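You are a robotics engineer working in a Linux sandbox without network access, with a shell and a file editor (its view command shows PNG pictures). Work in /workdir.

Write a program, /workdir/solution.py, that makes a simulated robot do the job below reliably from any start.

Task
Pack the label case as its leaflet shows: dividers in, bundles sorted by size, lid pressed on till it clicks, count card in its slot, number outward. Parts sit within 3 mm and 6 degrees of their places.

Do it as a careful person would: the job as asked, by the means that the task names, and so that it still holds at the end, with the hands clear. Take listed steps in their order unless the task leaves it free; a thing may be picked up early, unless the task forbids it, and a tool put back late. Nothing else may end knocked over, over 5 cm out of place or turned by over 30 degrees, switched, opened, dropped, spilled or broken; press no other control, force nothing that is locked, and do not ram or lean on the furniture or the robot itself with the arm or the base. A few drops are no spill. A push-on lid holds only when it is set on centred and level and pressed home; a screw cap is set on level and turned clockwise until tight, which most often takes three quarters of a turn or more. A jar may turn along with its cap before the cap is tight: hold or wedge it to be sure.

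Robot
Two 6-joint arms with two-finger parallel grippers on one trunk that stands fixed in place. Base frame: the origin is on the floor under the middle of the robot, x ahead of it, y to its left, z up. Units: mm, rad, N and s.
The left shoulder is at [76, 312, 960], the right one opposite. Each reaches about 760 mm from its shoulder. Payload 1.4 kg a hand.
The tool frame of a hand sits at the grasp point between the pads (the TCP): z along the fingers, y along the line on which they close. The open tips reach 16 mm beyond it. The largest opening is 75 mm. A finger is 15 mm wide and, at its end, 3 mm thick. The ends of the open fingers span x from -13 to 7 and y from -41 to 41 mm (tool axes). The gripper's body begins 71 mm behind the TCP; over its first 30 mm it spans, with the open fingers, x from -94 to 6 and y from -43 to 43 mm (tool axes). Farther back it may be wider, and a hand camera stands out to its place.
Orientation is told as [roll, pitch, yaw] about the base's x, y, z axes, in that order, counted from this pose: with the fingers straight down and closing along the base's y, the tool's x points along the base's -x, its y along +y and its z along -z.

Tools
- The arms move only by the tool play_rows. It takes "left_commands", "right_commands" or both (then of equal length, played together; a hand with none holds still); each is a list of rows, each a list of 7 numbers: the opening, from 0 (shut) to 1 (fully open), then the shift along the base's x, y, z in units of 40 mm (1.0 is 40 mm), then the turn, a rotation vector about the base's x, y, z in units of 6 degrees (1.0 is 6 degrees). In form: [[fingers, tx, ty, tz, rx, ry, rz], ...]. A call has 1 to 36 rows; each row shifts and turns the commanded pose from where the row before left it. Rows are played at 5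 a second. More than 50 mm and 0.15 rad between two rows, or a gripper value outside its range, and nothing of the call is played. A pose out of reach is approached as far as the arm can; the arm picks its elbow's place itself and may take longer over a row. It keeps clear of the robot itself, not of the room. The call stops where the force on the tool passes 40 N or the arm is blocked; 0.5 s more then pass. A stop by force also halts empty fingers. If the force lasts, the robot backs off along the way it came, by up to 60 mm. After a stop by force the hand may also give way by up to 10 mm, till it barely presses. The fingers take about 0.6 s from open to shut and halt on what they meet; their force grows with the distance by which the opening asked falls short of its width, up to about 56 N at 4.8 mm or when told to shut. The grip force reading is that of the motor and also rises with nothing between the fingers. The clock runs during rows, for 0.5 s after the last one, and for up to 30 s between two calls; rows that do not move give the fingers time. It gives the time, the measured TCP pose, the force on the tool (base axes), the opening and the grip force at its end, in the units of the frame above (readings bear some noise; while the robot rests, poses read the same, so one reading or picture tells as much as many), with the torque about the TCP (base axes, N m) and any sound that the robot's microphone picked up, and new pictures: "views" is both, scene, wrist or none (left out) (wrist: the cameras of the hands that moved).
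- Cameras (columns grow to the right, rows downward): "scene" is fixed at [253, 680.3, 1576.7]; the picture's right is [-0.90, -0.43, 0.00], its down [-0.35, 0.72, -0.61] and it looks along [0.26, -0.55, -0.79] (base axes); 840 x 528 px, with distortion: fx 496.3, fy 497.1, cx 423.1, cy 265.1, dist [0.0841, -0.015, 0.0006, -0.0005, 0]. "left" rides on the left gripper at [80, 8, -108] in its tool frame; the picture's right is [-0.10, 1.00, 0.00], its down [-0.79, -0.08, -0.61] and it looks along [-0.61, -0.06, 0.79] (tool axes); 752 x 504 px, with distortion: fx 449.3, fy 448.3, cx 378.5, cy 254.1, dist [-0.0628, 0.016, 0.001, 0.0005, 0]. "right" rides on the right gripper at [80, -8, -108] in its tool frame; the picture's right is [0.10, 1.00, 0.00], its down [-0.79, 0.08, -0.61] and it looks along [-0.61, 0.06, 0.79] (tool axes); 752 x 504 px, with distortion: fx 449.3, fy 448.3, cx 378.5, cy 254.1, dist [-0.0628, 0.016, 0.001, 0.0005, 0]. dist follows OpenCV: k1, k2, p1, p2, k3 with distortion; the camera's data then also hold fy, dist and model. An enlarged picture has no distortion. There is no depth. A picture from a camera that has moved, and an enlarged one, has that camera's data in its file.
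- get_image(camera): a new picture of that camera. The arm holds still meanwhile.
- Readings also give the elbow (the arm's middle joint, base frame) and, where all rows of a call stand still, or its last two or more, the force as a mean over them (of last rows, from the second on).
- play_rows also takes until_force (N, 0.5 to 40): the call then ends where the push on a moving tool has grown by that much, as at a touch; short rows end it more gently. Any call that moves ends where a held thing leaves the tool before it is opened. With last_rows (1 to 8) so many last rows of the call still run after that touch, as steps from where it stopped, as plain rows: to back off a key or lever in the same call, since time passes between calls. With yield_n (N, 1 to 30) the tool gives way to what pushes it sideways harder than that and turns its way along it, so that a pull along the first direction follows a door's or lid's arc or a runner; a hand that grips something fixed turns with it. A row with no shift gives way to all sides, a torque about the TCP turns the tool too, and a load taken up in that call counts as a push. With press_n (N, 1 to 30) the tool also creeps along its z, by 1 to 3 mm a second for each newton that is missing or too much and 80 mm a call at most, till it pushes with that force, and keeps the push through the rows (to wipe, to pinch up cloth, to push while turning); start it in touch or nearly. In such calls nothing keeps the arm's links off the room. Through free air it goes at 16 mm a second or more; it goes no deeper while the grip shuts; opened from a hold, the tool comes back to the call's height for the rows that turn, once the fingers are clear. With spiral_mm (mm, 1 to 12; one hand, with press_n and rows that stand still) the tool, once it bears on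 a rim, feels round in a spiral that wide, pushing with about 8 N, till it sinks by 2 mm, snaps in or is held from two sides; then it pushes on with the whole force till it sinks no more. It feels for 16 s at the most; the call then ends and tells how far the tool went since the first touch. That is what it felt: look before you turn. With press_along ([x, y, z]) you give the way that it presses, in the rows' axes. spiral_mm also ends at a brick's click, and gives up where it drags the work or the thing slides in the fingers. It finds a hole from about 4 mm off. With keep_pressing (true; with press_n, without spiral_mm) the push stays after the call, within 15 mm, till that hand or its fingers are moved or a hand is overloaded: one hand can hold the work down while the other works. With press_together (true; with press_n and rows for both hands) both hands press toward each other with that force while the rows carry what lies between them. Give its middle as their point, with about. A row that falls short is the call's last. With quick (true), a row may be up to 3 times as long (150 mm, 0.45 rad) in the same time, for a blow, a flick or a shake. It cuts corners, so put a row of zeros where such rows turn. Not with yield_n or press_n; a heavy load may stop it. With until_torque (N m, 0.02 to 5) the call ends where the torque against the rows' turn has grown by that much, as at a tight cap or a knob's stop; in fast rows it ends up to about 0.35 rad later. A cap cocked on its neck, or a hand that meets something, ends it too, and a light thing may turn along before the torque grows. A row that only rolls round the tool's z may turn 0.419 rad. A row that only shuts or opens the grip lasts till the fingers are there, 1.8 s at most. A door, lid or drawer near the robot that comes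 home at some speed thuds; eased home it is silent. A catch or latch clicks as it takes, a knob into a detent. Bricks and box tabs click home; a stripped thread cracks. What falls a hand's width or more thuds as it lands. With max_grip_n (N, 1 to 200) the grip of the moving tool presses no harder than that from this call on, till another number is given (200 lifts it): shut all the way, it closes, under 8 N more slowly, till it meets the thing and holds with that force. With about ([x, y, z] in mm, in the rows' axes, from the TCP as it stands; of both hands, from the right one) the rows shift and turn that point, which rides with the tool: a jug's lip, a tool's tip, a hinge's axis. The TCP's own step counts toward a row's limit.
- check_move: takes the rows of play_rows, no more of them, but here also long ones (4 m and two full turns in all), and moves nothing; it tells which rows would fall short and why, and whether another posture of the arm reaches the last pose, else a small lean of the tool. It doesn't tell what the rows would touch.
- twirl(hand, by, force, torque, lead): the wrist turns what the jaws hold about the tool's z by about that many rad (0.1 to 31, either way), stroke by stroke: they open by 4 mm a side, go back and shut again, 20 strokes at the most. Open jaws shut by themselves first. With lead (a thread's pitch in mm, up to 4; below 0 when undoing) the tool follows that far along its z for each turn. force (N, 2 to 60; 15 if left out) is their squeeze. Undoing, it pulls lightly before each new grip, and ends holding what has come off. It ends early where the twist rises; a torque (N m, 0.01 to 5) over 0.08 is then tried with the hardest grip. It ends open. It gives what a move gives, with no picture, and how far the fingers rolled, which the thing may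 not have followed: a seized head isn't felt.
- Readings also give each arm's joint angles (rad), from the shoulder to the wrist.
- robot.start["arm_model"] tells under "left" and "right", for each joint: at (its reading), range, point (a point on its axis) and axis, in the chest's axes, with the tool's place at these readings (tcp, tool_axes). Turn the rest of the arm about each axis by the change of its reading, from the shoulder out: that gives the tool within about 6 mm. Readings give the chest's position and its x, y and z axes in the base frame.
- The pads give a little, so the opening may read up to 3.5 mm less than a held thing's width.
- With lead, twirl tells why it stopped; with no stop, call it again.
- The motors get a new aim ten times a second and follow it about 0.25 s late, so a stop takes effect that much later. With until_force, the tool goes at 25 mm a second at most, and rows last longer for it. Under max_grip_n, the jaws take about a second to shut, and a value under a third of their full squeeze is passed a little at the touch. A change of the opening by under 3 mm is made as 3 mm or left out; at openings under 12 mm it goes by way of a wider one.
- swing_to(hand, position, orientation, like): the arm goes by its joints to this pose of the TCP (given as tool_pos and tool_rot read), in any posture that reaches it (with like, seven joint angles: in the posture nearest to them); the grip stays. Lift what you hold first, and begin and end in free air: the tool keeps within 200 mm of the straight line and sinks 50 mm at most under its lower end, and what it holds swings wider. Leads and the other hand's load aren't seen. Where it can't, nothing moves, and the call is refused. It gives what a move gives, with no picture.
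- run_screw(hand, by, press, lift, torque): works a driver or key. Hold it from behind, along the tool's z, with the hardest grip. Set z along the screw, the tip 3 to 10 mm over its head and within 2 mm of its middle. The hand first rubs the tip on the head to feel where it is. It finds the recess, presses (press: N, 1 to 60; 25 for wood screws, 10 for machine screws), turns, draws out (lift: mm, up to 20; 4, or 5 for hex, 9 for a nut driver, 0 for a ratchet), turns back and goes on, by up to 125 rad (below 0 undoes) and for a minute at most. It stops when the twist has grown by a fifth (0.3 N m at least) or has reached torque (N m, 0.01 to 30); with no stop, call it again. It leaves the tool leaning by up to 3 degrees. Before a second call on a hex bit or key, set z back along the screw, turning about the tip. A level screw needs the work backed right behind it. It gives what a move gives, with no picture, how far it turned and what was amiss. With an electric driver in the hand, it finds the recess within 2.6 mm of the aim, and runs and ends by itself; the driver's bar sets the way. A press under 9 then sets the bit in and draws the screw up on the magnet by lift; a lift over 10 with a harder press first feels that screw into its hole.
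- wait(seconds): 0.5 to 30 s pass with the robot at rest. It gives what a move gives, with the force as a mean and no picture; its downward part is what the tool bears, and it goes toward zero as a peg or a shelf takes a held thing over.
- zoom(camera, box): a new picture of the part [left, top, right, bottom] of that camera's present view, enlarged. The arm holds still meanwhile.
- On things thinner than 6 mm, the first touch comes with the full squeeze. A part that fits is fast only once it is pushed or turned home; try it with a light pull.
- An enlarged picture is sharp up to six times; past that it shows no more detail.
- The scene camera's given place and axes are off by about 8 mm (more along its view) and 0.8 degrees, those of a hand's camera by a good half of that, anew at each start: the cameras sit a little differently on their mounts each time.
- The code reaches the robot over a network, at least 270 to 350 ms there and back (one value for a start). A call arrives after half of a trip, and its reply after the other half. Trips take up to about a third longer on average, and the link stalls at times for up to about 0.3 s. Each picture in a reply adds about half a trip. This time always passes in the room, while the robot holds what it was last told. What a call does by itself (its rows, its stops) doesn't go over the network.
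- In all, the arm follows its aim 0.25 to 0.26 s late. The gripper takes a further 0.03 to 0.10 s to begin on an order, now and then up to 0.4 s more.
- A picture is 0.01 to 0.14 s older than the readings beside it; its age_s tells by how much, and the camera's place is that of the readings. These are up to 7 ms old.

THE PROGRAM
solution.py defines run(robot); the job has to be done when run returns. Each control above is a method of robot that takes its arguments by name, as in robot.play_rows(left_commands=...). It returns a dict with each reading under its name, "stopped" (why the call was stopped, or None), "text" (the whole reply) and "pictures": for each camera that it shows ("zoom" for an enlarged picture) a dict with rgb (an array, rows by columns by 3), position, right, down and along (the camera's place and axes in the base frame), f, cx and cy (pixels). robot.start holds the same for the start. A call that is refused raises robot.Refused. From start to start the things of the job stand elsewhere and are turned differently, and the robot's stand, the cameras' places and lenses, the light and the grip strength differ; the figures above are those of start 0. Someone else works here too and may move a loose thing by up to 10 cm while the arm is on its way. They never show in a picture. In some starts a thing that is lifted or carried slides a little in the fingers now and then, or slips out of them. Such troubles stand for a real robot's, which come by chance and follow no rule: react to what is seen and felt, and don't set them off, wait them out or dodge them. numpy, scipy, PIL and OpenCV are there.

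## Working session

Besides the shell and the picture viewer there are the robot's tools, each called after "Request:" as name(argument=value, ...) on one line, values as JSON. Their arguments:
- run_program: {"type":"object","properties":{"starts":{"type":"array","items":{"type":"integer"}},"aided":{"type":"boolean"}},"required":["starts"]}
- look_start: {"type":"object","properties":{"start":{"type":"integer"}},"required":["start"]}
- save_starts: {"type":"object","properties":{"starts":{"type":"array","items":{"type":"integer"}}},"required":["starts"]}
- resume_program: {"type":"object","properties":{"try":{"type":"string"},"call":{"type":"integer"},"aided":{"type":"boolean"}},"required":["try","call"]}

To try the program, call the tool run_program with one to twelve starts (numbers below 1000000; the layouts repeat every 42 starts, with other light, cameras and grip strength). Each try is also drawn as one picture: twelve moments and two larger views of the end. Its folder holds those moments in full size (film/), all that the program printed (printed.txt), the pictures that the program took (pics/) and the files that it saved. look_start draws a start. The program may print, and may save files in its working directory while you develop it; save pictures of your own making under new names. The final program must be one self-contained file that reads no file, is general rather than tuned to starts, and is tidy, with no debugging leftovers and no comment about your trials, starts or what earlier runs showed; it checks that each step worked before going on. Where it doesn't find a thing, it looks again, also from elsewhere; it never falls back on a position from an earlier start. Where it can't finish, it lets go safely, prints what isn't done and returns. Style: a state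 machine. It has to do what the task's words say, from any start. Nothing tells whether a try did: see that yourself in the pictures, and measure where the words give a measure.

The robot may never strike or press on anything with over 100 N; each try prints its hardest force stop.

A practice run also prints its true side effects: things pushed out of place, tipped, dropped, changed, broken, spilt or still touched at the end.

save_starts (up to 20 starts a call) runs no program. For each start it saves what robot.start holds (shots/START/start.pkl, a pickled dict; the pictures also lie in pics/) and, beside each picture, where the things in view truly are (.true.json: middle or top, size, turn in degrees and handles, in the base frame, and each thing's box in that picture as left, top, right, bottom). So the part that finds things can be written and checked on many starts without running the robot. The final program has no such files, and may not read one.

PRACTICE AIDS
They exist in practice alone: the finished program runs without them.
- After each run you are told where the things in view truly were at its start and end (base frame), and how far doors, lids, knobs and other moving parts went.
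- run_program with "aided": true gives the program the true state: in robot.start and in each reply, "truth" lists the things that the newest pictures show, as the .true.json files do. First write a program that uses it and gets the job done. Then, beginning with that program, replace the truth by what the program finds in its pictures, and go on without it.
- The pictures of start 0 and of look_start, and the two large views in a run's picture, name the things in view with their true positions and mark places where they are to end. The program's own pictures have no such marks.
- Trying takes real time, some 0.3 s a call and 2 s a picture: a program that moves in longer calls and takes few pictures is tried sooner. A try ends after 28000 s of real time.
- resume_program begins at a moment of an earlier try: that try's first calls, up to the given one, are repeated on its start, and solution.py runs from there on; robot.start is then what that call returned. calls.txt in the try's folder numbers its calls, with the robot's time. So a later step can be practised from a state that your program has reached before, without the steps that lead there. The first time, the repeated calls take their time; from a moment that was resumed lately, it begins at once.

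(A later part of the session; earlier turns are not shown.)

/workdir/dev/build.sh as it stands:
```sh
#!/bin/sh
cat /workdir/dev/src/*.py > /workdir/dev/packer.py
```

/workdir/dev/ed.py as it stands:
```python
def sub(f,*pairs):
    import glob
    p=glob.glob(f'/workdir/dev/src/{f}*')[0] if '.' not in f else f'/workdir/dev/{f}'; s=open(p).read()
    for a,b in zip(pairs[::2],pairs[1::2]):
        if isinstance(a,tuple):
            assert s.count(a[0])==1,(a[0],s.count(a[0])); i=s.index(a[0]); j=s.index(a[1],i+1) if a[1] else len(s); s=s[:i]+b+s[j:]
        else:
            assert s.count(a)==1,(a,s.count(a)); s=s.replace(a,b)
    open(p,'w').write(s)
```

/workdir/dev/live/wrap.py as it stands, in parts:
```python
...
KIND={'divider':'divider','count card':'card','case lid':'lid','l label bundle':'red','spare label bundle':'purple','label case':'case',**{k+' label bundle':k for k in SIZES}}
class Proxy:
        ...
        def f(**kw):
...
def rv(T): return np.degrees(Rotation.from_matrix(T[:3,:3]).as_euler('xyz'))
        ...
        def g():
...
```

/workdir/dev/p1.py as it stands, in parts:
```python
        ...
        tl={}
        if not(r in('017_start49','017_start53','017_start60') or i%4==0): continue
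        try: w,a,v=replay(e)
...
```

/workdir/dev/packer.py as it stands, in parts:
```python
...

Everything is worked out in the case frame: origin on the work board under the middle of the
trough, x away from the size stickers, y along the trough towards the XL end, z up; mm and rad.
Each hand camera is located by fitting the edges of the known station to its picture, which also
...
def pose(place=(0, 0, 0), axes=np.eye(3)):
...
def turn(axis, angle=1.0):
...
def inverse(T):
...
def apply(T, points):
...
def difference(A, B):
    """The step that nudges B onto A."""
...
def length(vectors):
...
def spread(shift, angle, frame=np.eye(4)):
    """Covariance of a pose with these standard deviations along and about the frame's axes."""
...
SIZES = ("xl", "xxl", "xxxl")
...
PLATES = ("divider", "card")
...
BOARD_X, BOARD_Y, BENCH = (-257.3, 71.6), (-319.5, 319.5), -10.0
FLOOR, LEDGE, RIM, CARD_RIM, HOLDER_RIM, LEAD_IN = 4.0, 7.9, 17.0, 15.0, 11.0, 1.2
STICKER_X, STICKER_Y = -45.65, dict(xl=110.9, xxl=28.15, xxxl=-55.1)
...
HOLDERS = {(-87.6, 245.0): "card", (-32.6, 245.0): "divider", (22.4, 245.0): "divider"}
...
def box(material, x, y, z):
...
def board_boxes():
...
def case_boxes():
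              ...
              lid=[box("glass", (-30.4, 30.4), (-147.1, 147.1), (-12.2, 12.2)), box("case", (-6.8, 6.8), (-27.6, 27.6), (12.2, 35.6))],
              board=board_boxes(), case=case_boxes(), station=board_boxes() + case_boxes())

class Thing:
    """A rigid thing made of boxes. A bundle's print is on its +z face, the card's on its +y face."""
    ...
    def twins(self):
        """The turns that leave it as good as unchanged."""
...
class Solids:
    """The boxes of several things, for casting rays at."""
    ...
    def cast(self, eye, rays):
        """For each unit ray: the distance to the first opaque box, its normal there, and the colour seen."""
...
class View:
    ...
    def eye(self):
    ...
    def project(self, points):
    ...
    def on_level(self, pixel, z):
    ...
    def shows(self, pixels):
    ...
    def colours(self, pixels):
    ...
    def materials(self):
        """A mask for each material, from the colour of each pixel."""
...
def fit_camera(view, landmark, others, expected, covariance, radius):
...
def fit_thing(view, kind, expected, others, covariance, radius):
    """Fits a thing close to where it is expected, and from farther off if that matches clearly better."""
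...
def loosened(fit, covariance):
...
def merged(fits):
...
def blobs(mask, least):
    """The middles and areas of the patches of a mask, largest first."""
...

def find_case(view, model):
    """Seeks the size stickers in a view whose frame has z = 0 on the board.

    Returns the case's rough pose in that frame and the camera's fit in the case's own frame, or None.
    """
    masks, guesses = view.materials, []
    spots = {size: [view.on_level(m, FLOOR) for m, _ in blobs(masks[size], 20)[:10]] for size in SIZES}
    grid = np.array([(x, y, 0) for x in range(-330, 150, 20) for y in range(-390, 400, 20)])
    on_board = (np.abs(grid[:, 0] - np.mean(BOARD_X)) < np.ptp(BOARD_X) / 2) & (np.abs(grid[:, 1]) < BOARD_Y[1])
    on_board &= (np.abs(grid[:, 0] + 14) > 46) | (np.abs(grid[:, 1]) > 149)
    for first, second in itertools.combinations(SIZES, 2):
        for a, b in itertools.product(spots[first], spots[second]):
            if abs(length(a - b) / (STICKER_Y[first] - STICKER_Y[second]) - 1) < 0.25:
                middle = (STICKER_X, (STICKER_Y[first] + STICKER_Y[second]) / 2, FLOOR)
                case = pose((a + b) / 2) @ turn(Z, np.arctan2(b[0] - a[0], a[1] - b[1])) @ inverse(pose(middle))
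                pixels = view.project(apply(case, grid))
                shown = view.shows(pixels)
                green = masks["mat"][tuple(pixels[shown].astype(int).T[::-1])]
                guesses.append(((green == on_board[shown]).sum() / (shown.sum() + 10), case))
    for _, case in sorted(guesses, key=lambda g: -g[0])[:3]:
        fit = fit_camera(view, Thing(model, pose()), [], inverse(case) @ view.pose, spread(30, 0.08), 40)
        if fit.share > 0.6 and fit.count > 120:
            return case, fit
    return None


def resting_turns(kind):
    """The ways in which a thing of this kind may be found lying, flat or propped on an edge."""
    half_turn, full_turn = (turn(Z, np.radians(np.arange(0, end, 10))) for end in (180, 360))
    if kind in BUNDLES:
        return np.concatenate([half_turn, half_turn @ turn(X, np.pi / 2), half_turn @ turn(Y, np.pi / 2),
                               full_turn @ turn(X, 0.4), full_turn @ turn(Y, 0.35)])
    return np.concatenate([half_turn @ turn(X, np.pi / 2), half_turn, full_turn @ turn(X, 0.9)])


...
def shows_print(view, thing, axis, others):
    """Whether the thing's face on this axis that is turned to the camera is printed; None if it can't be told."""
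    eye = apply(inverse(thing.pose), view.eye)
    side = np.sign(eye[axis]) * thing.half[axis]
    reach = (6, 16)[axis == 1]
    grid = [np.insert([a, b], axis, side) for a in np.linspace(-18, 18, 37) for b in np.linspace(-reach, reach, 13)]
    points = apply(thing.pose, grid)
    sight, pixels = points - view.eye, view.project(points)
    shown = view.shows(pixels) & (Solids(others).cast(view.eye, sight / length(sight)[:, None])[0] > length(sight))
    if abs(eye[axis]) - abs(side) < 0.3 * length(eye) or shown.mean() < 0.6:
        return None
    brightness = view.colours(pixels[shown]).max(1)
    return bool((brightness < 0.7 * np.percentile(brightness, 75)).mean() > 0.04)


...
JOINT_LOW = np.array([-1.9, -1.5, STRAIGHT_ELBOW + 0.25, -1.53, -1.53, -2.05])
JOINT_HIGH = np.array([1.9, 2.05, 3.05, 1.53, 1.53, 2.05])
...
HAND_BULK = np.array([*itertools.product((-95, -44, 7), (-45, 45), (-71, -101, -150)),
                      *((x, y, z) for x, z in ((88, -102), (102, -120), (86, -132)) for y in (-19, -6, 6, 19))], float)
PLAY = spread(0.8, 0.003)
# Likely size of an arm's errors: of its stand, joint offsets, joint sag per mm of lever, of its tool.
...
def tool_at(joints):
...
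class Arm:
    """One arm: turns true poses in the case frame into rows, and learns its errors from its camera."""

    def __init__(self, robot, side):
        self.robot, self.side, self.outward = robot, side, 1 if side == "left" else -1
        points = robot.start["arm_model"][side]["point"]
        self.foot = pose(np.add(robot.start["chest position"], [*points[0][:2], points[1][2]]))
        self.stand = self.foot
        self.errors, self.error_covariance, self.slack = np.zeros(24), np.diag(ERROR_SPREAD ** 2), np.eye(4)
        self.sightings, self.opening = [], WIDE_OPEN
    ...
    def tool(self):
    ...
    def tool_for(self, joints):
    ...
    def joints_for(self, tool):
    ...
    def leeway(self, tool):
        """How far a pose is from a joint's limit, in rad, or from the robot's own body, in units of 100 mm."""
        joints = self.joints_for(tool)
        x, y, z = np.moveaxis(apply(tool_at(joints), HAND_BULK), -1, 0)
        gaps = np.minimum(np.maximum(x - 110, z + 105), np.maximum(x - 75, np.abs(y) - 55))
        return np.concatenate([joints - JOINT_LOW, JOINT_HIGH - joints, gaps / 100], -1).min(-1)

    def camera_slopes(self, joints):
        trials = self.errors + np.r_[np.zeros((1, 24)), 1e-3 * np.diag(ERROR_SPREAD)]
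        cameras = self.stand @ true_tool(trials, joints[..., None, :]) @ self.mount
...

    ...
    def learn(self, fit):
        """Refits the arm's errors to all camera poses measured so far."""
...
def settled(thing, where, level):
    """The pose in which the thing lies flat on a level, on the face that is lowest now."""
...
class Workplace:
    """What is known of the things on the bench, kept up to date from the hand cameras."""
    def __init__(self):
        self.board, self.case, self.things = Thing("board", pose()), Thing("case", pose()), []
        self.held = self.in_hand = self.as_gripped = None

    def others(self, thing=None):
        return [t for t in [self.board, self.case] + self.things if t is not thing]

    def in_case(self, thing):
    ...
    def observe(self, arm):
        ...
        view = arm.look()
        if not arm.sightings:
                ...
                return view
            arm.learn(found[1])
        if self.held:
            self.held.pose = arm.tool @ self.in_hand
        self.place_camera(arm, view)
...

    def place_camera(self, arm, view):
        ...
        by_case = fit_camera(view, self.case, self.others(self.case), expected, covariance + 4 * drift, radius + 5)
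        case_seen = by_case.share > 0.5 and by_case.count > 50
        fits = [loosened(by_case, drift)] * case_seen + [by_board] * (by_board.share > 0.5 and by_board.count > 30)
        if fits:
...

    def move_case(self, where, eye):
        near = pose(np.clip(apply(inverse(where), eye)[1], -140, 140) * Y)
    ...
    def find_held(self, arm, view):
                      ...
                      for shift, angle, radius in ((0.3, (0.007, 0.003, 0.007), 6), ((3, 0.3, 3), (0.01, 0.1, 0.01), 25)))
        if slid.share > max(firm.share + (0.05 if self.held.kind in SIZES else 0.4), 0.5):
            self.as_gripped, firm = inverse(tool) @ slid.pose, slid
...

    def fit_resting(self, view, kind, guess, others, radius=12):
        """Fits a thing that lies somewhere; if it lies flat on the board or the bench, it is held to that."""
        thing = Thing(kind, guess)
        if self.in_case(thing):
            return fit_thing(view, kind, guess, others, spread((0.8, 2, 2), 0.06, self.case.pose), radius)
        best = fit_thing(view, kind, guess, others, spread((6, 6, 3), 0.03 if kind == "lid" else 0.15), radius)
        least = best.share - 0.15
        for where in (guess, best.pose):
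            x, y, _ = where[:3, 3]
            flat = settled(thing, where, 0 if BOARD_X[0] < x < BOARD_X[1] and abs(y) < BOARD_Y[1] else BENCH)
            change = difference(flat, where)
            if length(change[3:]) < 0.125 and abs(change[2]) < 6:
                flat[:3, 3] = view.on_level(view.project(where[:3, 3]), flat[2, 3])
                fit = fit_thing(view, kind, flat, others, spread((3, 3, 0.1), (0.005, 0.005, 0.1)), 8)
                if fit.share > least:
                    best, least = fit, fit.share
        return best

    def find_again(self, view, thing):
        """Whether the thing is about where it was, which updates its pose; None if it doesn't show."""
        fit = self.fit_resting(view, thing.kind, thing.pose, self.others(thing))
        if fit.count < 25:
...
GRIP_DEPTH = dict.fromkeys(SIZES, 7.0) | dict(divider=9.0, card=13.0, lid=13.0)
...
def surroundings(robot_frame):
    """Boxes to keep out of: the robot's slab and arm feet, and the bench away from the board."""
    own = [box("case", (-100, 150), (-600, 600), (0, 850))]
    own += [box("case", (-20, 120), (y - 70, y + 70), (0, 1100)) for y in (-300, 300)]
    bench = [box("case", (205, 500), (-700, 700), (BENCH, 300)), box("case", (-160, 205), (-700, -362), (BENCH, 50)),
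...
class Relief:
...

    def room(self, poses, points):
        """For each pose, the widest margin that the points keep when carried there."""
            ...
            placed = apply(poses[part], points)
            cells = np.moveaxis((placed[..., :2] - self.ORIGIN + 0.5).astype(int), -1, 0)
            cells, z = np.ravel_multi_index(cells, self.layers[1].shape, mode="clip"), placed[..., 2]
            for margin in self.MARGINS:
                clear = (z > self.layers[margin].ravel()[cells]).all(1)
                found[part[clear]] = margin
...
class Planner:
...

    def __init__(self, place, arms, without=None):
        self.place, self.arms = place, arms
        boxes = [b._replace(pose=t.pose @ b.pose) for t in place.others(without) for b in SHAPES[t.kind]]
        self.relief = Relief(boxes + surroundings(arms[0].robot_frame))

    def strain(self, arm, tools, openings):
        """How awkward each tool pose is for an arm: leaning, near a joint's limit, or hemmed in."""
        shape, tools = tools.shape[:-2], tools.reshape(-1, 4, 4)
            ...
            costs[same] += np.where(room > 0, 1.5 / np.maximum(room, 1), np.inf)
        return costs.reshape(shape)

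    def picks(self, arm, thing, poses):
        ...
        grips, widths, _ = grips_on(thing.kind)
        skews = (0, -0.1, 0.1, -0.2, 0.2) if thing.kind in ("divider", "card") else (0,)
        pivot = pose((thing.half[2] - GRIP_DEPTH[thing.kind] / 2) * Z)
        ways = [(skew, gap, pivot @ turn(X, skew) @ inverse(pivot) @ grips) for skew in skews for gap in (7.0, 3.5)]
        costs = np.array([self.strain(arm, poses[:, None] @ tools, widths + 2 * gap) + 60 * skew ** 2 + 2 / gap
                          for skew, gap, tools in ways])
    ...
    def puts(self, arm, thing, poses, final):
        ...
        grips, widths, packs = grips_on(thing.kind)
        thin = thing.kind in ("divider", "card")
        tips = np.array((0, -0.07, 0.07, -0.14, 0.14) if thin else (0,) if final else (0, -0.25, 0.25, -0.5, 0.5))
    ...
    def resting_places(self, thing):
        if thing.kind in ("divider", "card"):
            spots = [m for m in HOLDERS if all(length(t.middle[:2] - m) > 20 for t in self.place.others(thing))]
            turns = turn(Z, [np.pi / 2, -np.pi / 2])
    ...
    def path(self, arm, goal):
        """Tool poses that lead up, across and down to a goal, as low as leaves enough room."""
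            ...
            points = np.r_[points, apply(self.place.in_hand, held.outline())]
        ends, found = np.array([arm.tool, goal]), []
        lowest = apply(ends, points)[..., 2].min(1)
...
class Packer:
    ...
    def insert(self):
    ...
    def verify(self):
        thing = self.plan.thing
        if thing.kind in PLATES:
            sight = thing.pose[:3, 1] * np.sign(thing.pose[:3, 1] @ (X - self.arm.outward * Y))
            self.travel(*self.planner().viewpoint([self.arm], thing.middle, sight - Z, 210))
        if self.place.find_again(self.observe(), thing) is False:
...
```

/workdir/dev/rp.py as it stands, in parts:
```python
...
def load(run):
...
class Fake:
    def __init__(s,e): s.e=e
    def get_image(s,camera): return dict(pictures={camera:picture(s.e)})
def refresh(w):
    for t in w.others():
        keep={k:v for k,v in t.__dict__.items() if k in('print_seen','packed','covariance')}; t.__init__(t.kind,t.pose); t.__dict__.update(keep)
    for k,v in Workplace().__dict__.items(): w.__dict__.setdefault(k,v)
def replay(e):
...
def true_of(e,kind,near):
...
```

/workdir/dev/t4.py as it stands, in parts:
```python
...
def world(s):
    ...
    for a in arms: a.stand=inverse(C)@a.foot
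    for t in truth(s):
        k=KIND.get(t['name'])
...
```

```bash
cd /workdir/dev; cp -r src src_bak2; cat > /tmp/e.py <<'E'
from ed import sub
sub('10','''Everything is worked out in the case frame: origin on the work board under the middle of the
trough, x away from the size stickers, y along the trough towards the XL end, z up; mm and rad.''',
'''Everything is worked out in the board frame: origin on the work board where the middle of the trough
stands at first, x away from the size stickers, y along the trough to the XL end, z up; mm and rad.''')
sub('20','''board=board_boxes(), case=case_boxes(), station=board_boxes() + case_boxes())''',
'''robot=[box("cloth", (-100, 150), (-600, 600), (830, 853))],
              board=board_boxes(), case=case_boxes(), station=board_boxes() + case_boxes())''')
sub('30',('def find_case','def resting_turns'),'''def find_case(view, model, contents=()):
    """Seeks the size stickers in a view whose frame has z = 0 on the board.

    Returns the case's rough pose in that frame and the camera's fit in the case's own frame, or None.
    """
    def agreement(case, material, points):
        pixels = view.project(apply(case, points))
        shown = view.materials[material][tuple(pixels[view.shows(pixels)].astype(int).T[::-1])]
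        return (shown.sum() + 1) / (len(shown) + 2)

    marks = {size: [(STICKER_X + x, middle + y, FLOOR) for x in (-7, 7) for y in range(-20, 21, 5)]
             for size, middle in STICKER_Y.items()}
    marks["case"] = [(STICKER_X + x, y, FLOOR) for x in (-7, 0, 7) for y in (-22, -13, -4, 60, 70, 79)]
    marks["mat"] = [(x, y, 0) for x in (-85, -72, 60) for y in range(-200, 201, 20)]
    spots = {size: [view.on_level(m, FLOOR) for m, _ in blobs(view.materials[size], 20)[:10]] for size in SIZES}
    guesses = []
    for first, second in itertools.combinations(SIZES, 2):
        for a, b in itertools.product(spots[first], spots[second]):
            if abs(length(a - b) / (STICKER_Y[first] - STICKER_Y[second]) - 1) < 0.25:
                middle = (STICKER_X, (STICKER_Y[first] + STICKER_Y[second]) / 2, FLOOR)
                guesses.append(pose((a + b) / 2) @ turn(Z, np.arctan2(b[0] - a[0], a[1] - b[1])) @ inverse(pose(middle)))
    for case in sorted(guesses, key=lambda guess: -sum(agreement(guess, *mark) for mark in marks.items()))[:3]:
        fit = fit_camera(view, Thing(model, pose()), list(contents), inverse(case) @ view.pose, spread(30, 0.08), 40)
        if fit.share > 0.6 and fit.count > 120:
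            return case, fit
    return None


''',
('    reach = (6, 16)[axis == 1]',None),'''    reach = (4, 16)[axis == 1]
    grid = [np.insert([a, b], axis, side) for b in np.linspace(-reach, reach, 9) for a in np.arange(-18.0, 19)]
    points = apply(thing.pose, grid)
    sight, pixels = points - view.eye, view.project(points)
    shown = view.shows(pixels) & (Solids(others).cast(view.eye, sight / length(sight)[:, None])[0] > length(sight))
    steepness = (abs(eye[axis]) - abs(side)) / length(eye)
    if steepness < 0.25 or shown.mean() < 0.7:
        return None
    brightness = (np.log(view.colours(pixels).mean(1) + 5) * shown).reshape(9, -1)
    strokes = np.percentile(cv2.morphologyEx(brightness, cv2.MORPH_BLACKHAT, np.ones((1, 9))).ravel()[shown], 90)
    if strokes > 0.09:
        return True
    return False if strokes < 0.055 and steepness * view.lens[0, 0] > 0.7 * length(eye) else None


''')
sub('40','PLAY = spread','''# Balls (tool axes; x, y, z, radius) that the robot keeps off the edge of its slab (arm's axes; x, z).
HAND_BALLS = np.array([[89, 0, -128, 35], [-85, 34, -59, 30], [-85, -34, -59, 30], [-22, 0, -50, 65]])
SLAB_EDGE = (74, -107)
PLAY = spread''',
'true poses in the case frame','true poses in the board frame',
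('        x, y, z = np.moveaxis(apply(tool_at(joints), HAND_BULK)','    def camera_slopes'),
'''        bulk, balls = (apply(tool_at(joints), points) for points in (HAND_BULK, HAND_BALLS[:, :3]))
        from_foot = np.maximum(bulk[..., 0] - 75, np.abs(bulk[..., 1]) - 55)
        from_slab = length(np.maximum(balls[..., ::2] - SLAB_EDGE, 0)) - HAND_BALLS[:, 3]
        return np.concatenate([joints - JOINT_LOW, JOINT_HIGH - joints, from_foot / 100, from_slab / 100], -1).min(-1)

    def within_reach(self, tool):
        return self.tool_for(np.clip(self.joints_for(tool), JOINT_LOW + 0.01, JOINT_HIGH - 0.01))

''')
sub('50','''        self.board, self.case, self.things = Thing("board", pose()), Thing("case", pose()), []
        self.held = self.in_hand = self.as_gripped = None
''','''        self.board, self.case, self.robot = (Thing(kind, pose()) for kind in ("board", "case", "robot"))
        self.things, self.case_seen = [], False
        self.held = self.in_hand = self.as_gripped = None
''','[self.board, self.case] + self.things','[self.board, self.case, self.robot] + self.things',
'''            arm.learn(found[1])
''','''            arm.learn(found[1])
        self.robot.pose = arm.robot_frame
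''',
('        case_seen = by_case','    def move_case'),'''        self.case_seen = by_case.share > 0.5 and by_case.count > 50
        fits = [loosened(by_case, drift)] * self.case_seen + [by_board] * (by_board.share > 0.5 and by_board.count > 30)
        if fits:
            arm.learn(merged(fits))
        view.pose = arm.tool @ arm.mount
        if self.case_seen:
            self.move_case(view.pose @ inverse(by_case.pose) @ self.case.pose, view.eye)
        elif by_case.count > 50:
            contents = [Thing(t.kind, inverse(self.case.pose) @ t.pose) for t in self.things if self.in_case(t)]
            found = find_case(view, "case", contents)
            if found:
                self.move_case(view.pose @ inverse(found[1].pose), view.eye)
                self.case_seen = True

''',
'(0.05 if self.held.kind in SIZES else 0.4)','(0.4 if self.held.kind in PLATES else 0.05)',
('    def fit_resting','    def find_again'),'''    def fit_resting(self, view, kind, guess, others, radius=12):
        """Fits a thing that lies somewhere; if lying flat on what is under it matches about as well, it is held to that."""
        thing, (x, y, _) = Thing(kind, guess), guess[:3, 3]
        if self.in_case(thing):
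            level, shift, angle = LEDGE if kind == "lid" else FLOOR, (0.8, 2, 2), 0.06
        else:
            level = 0 if BOARD_X[0] < x < BOARD_X[1] and abs(y) < BOARD_Y[1] else BENCH
            shift, angle = (6, 6, 3), 0.03 if kind == "lid" else 0.15
        best = fit_thing(view, kind, guess, others, spread(shift, angle), radius)
        least = best.share - (0.3 if kind == "divider" else 0.15)
        for where in (guess, best.pose):
            flat = settled(thing, where, level)
            change = difference(flat, where)
            if length(change[3:]) < 0.125 and abs(change[2]) < 6:
                flat[:3, 3] = view.on_level(view.project(where[:3, 3]), flat[2, 3])
                fit = fit_thing(view, kind, flat, others, spread(np.minimum(shift, (3, 3, 0.1)), (0.005, 0.005, angle)), 8)
                if fit.share > max(least, 0.45):
                    best, least = fit, fit.share
        return best

''')
sub('60','''    """Boxes to keep out of: the robot's slab and arm feet, and the bench away from the board."""
    own = [box("case", (-100, 150), (-600, 600), (0, 850))]
    own += [box''','''    """Boxes to keep out of: the feet of the arms, and the bench away from the board."""
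    own = [box''',
'''    def room(self, poses, points):''','''    def cells(self, points):
        index = np.moveaxis((points[..., :2] - self.ORIGIN + 0.5).astype(int), -1, 0)
        return np.ravel_multi_index(index, self.layers[1].shape, mode="clip")

    def lift(self, poses, points):
        """For each pose, how far it has to rise for the points to keep the widest margin."""
        placed = apply(poses, points)
        return np.maximum((self.layers[max(self.MARGINS)].ravel()[self.cells(placed)] - placed[..., 2]).max(1), 0)

    def room(self, poses, points):''',
('            cells = np.moveaxis((placed','            for margin in self.MARGINS:\n                clear'),'''            cells, z = self.cells(placed), placed[..., 2]
''',
'''    def __init__(self, place, arms, without=None):
        self.place, self.arms = place, arms
''','''    def __init__(self, place, arms, without=None, shunned=()):
        self.place, self.arms, self.shunned = place, arms, shunned
''','surroundings(arms[0].robot_frame)','surroundings(place.robot.pose)',
'"""How awkward each tool pose is for an arm: leaning, near a joint\'s limit, or hemmed in."""','"""How awkward each tool pose is for an arm: leaning, near a joint\'s limit, hemmed in, or like one that failed."""',
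'''        return costs.reshape(shape)
''','''        for tool in self.shunned:
            costs += 2 * (np.abs(tools - tool) < (0.2, 0.2, 0.2, 20)).all((1, 2))
        return costs.reshape(shape)
''',
('        skews = (0, -0.1','        costs = np.array([self.strain'),'''        skews = (0, -0.1, 0.1, -0.2, 0.2, -0.28, 0.28) if thing.kind in PLATES or len(poses) == 1 else (0,)
        pivot, axes = pose((thing.half[2] - GRIP_DEPTH[thing.kind] / 2) * Z), np.cross(grips[:, :3, 1], Z)
        ways = [(skew, gap, pivot @ turn(skew * axes) @ inverse(pivot) @ grips) for skew in skews for gap in (7.0, 3.5)]
''',
'thin = thing.kind in ("divider", "card")','thin = thing.kind in PLATES','if thing.kind in ("divider", "card"):\n            spots = [m for m in HOLDERS if all(length(t.middle[:2] - m) > 20 for t in self.place.others(thing))]',
'''if thing.kind in PLATES:
            spots = [m for m, kind in HOLDERS.items() if thing.kind in (kind, "card")
                     and all(length(t.middle[:2] - m) > 20 for t in self.place.others(thing))]''',
('        ends, found = np.array([arm.tool, goal]), []',None),'''        ends, found = arm.joints_for(np.array([arm.tool, goal])), []
        count = 3 + int(max(np.ptp(ends, axis=0).max() / 0.12, length(goal[:3, 3] - arm.tool[:3, 3]) / 30))
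        shares = np.linspace(0, 1, 3 * count - 2)
        for ahead in (0, 40, -40, 90):
            tools = arm.tool_for(np.linspace(*ends, len(shares)))
            tools[:, 0, 3] += ahead * np.sin(np.pi * shares)
            tools[:, 2, 3] = np.linspace(arm.tool[2, 3], goal[2, 3], len(shares))
            for _ in range(3):
                lifts = np.pad(self.relief.lift(arm.within_reach(tools), points), 2)
                heights = tools[:, 2, 3] + np.lib.stride_tricks.sliding_window_view(lifts, 5).max(1)
                tools[:, 2, 3] = np.minimum(np.maximum.accumulate(heights), np.maximum.accumulate(heights[::-1])[::-1])
            tools = arm.within_reach(tools)
            cost = tools[:, 2, 3].max() + abs(ahead) / 4 + 50 * self.relief.lift(tools, points).max()
            found.append((cost - 2000 * min(arm.leeway(tools).min(), 0), tools[::3]))
        return [*min(found, key=lambda f: f[0])[1], goal]


''')
sub('t4.py','    for t in truth(s):','    w.robot.pose=arms[0].robot_frame\n    for t in truth(s):')
sub('rp.py','''def refresh(w):
''','''def refresh(w):
    for k,v in Workplace().__dict__.items(): w.__dict__.setdefault(k,v)
''')
E
python3 -c "exec(open('/tmp/e.py').read())"; cd ..; sh dev/build.sh; cat > dev/s1.py <<'E'
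# seating verdicts on logged verify looks
from rp import *
for d in sorted(glob.glob('runs/017_*')):
    r=os.path.basename(d); L=load(r); line=r[9:]+':'
    for i,e in enumerate(L):
        if e['st']!='verify': continue
        w,a,v=replay(e); c=[t for t in w.things if w.in_case(t) and not t.packed]
        if not c: continue
        t=c[-1]; g=t.pose; tr=true_of(e,t.kind,t.middle); out=[]
        for dz,ang in((0,0),(-4,0)):
            t.pose=g
            if dz:
                old=packer.FLOOR,packer.LEDGE; packer.FLOOR+=dz; packer.LEDGE+=dz; t.pose=pose(dz*Z)@g
            g2=t.pose; ok=w.find_again(v,t); m=difference(t.pose,g2@t.twins()); out.append((ok,length(m[0,:3]),np.degrees(length(m[:,3:]).min())))
            if dz: packer.FLOOR,packer.LEDGE=old
        good=[bool(o[0]) and o[1]<2.6 and o[2]<5.2 for o in out]
        if not good[0]: line+=f' [{i} {t.kind} {out[0][0]} {out[0][1]:.1f} {out[0][2]:.0f} true {(tr-g[:3,3]).round().astype(int) if tr is not None else None}]'
        elif good[1]: line+=f' !{t.kind}'
        else: line+='.'
    print(line,flush=True)
E
python3 dev/s1.py
```

```text
49:... !xl. !xxl. !xxxl !xxxl !xxxl !xxxl. !card
53:.. !xl [48 xl True 0.9 180 true [ 1 -1  0]]
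57:.. !xl....... [107 xxxl True 2.6 0 true [-1  1  0]]
60:. [17 divider True 1.9 5 true [1 0 0]]. !divider.. !xl !xxl !xxl !xxl !xxxl !xxxl
62:.. !xl !xl !xxl !xxl...... !card
64:... !xl.. !xxl.. !xxxl !xxxl !xxxl. !card
65:... !xl !xl !xxl !xxl... !xxxl.. !card
66:.... !divider
68:.. !xl.. !xxl. !xxxl !xxxl !xxxl !xxxl.
69:..... !xl !xl..
71:... !xl !xxl !xxl
83:.. !xl.. !xxl !xxl !xxxl !xxxl !xxxl.
```

```bash
cd /workdir; cat > dev/s2.py <<'E'
from rp import *
ft=packer.fit_thing
def f(v,k,g,*a): r=ft(v,k,g,*a); print('     ',round(r.share,2),r.count,r.pose[:3,3],rv(r.pose).round()); return r
for r,i in(('62',133),('65',157),('60',17),('57',107)):
    e=load('017_start'+r)[i]; w,a,v=replay(e); t=[t for t in w.things if w.in_case(t) and not t.packed][-1]; g=t.pose; print(r,t.kind,g[:3,3],'eye',v.eye-t.middle); packer.fit_thing=f
    for dz in(0,-4):
        packer.FLOOR=4+dz; t.pose=pose(dz*Z)@g; w.find_again(v,t); print('  ->',t.middle)
    packer.FLOOR=4; packer.fit_thing=ft
E
python3 dev/s2.py; python3 dev/z1.py card 017_62:133 017_65:157
```

```text
62 card [ -51.08 -117.2    24.  ] eye [-154.57   11.17  141.54]
      0.69 42 [ -51.46 -117.58   23.27] [-3. -0. 90.]
      0.67 42 [ -52.91 -117.53   23.96] [-0. -0. 90.]
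      0.67 42 [ -53.06 -117.52   23.98] [-0. -0. 90.]
  -> [ -52.91 -117.53   23.96]
      0.7 40 [ -51.28 -117.56   20.84] [-1. -0. 90.]
      0.65 40 [ -50.82 -117.59   20.01] [ 0. -0. 89.]
      0.65 40 [ -50.71 -117.59   20.  ] [-0.  0. 89.]
  -> [ -50.82 -117.59   20.01]
65 card [ -50.75 -116.27   24.  ] eye [-153.37    8.95  141.72]
      0.67 42 [ -50.99 -116.48   22.55] [-2.  0. 90.]
      0.67 42 [ -52.86 -116.37   23.94] [-0. -0. 91.]
      0.67 42 [ -53.08 -116.36   23.97] [-0. -0. 90.]
  -> [ -52.86 -116.37   23.94]
      0.67 42 [ -50.8  -116.49   21.91] [ 0.  0. 90.]
      0.62 40 [ -50.81 -116.48   20.  ] [ 0.  0. 90.]
      0.64 42 [ -48.58 -116.61   20.03] [ 0.  0. 90.]
  -> [ -48.58 -116.61   20.03]
60 divider [ 0.4  76.61 17.  ] eye [-57.91 116.64 166.22]
      0.66 50 [ 0.52 78.42 17.37] [ 4. -3.  1.]
      0.45 49 [ 0.99 77.06 17.  ] [-0. -0. -0.]
      0.35 51 [ 0.41 78.81 17.  ] [ 0. -0.  3.]
  -> [ 0.52 78.42 17.37]
      0.54 35 [ 1.1  75.94 15.07] [ 1. -0. -0.]
      0.49 41 [ 0.63 74.15 13.  ] [ 0.  0. -1.]
      0.54 35 [ 1.18 74.06 13.  ] [-0. -0. -0.]
  -> [ 1.18 74.06 13.  ]
57 xxxl [  -0.89 -125.13   16.  ] eye [-119.21   -3.75  139.8 ]
      0.85 87 [  -0.89 -122.62   15.11] [ 0. -0. -0.]
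      0.84 88 [  -1.72 -122.65   15.98] [ 0. -0. -0.]
      0.83 89 [  -1.75 -122.64   15.99] [ 0. -0. -0.]
  -> [  -1.72 -122.65   15.98]
      0.86 86 [  -0.57 -122.61   14.77] [-0. -1. -0.]
      0.67 86 [   0.96 -122.52   12.05] [-0.  0. -0.]
      0.76 87 [   1.73 -122.51   12.06] [ 0. -1. -0.]
  -> [   1.73 -122.51   12.06]
133 0.67 42 [ -52.91 -117.53   23.96] [-0.1  -0.05 89.98] [ -51.6 -117.    24. ]
157 0.67 42 [ -52.86 -116.37   23.94] [-0.12 -0.   90.52] [ -51.6 -116.    24. ]
```

View /workdir/pics/m1.png

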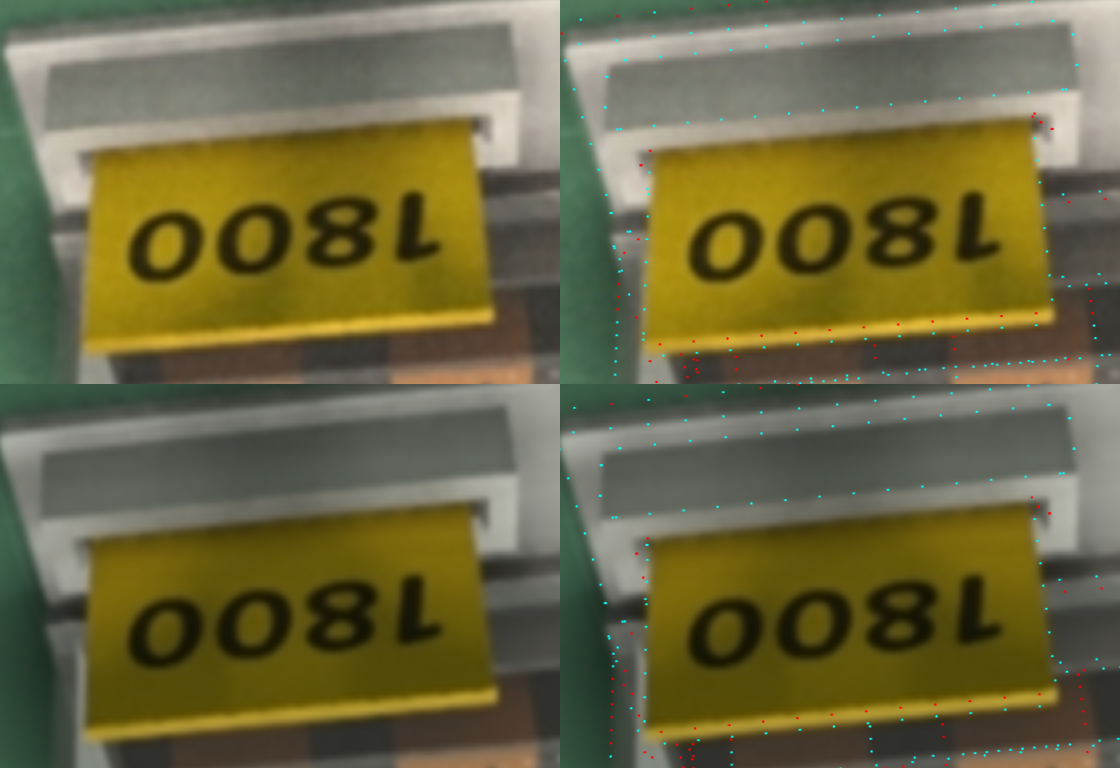

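```bash
cd /workdir; ls runs/017_start62 runs/017_start62/film | head -40; python3 - <<'E'
import sys; sys.path.insert(0,'/workdir/dev')
from rp import *
for r in('015_start1','016_start55','017_start49','017_start57','017_start62','017_start64','017_start65','017_start83'):
    L=load(r); best=None
    for e in L:
        T=e['truth'] or []; b=[u for u in T if KIND.get(u['name']) in SIZES+('divider',) and u['centre'][2] in(756,757) and abs(u['centre'][0]-e['W'][0])<12]
        if best is None or len(b)>=len(best): best=b
    d=[u for u in best if u['name']=='divider']; y0=min(u['centre'][1] for u in d)+20.2
    print(r,sorted([round(u['centre'][1]-y0) for u in best if u['name']!='divider'])[::-1])
E
```

```text
runs/017_start62:
calls.txt
film
film.png
log.pkl
out.txt
pics
printed.txt
solution.py

runs/017_start62/film:
00_0s.png
01_28s.png
02_54s.png
03_92s.png
04_119s.png
05_152s.png
06_199s.png
07_253s.png
08_319s.png
09_438s.png
10_541s.png
11_652s.png
015_start1 [124, 96, 57, 29, 1, -39, -68, -96, -125]
016_start55 [124, 96, 58, 30, 1, -39, -67, -96, -124]
017_start49 [125, 96, 56, 28, 0, -40, -68, -96, -125]
017_start57 [124, 96, 57, 29, 1, -40, -68, -96, -124]
017_start62 [125, 96, 58, 29, 1, -39, -68, -97, -126]
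017_start64 [125, 97, 57, 29, -1, -40, -68, -97, -126]
017_start65 [125, 96, 58, 29, 0, -40, -68, -96, -124]
017_start83 [125, 96, 57, 29, 0, -39, -68, -97, -125]
```

```bash
cd /workdir; python3 -c "
import cv2
im=cv2.imread('runs/017_start62/film.png'); print(im.shape); h=im.shape[0]; cv2.imwrite('pics/m1.png',im[int(h*.6):])"
```

```text
(1000, 1280, 3)
```

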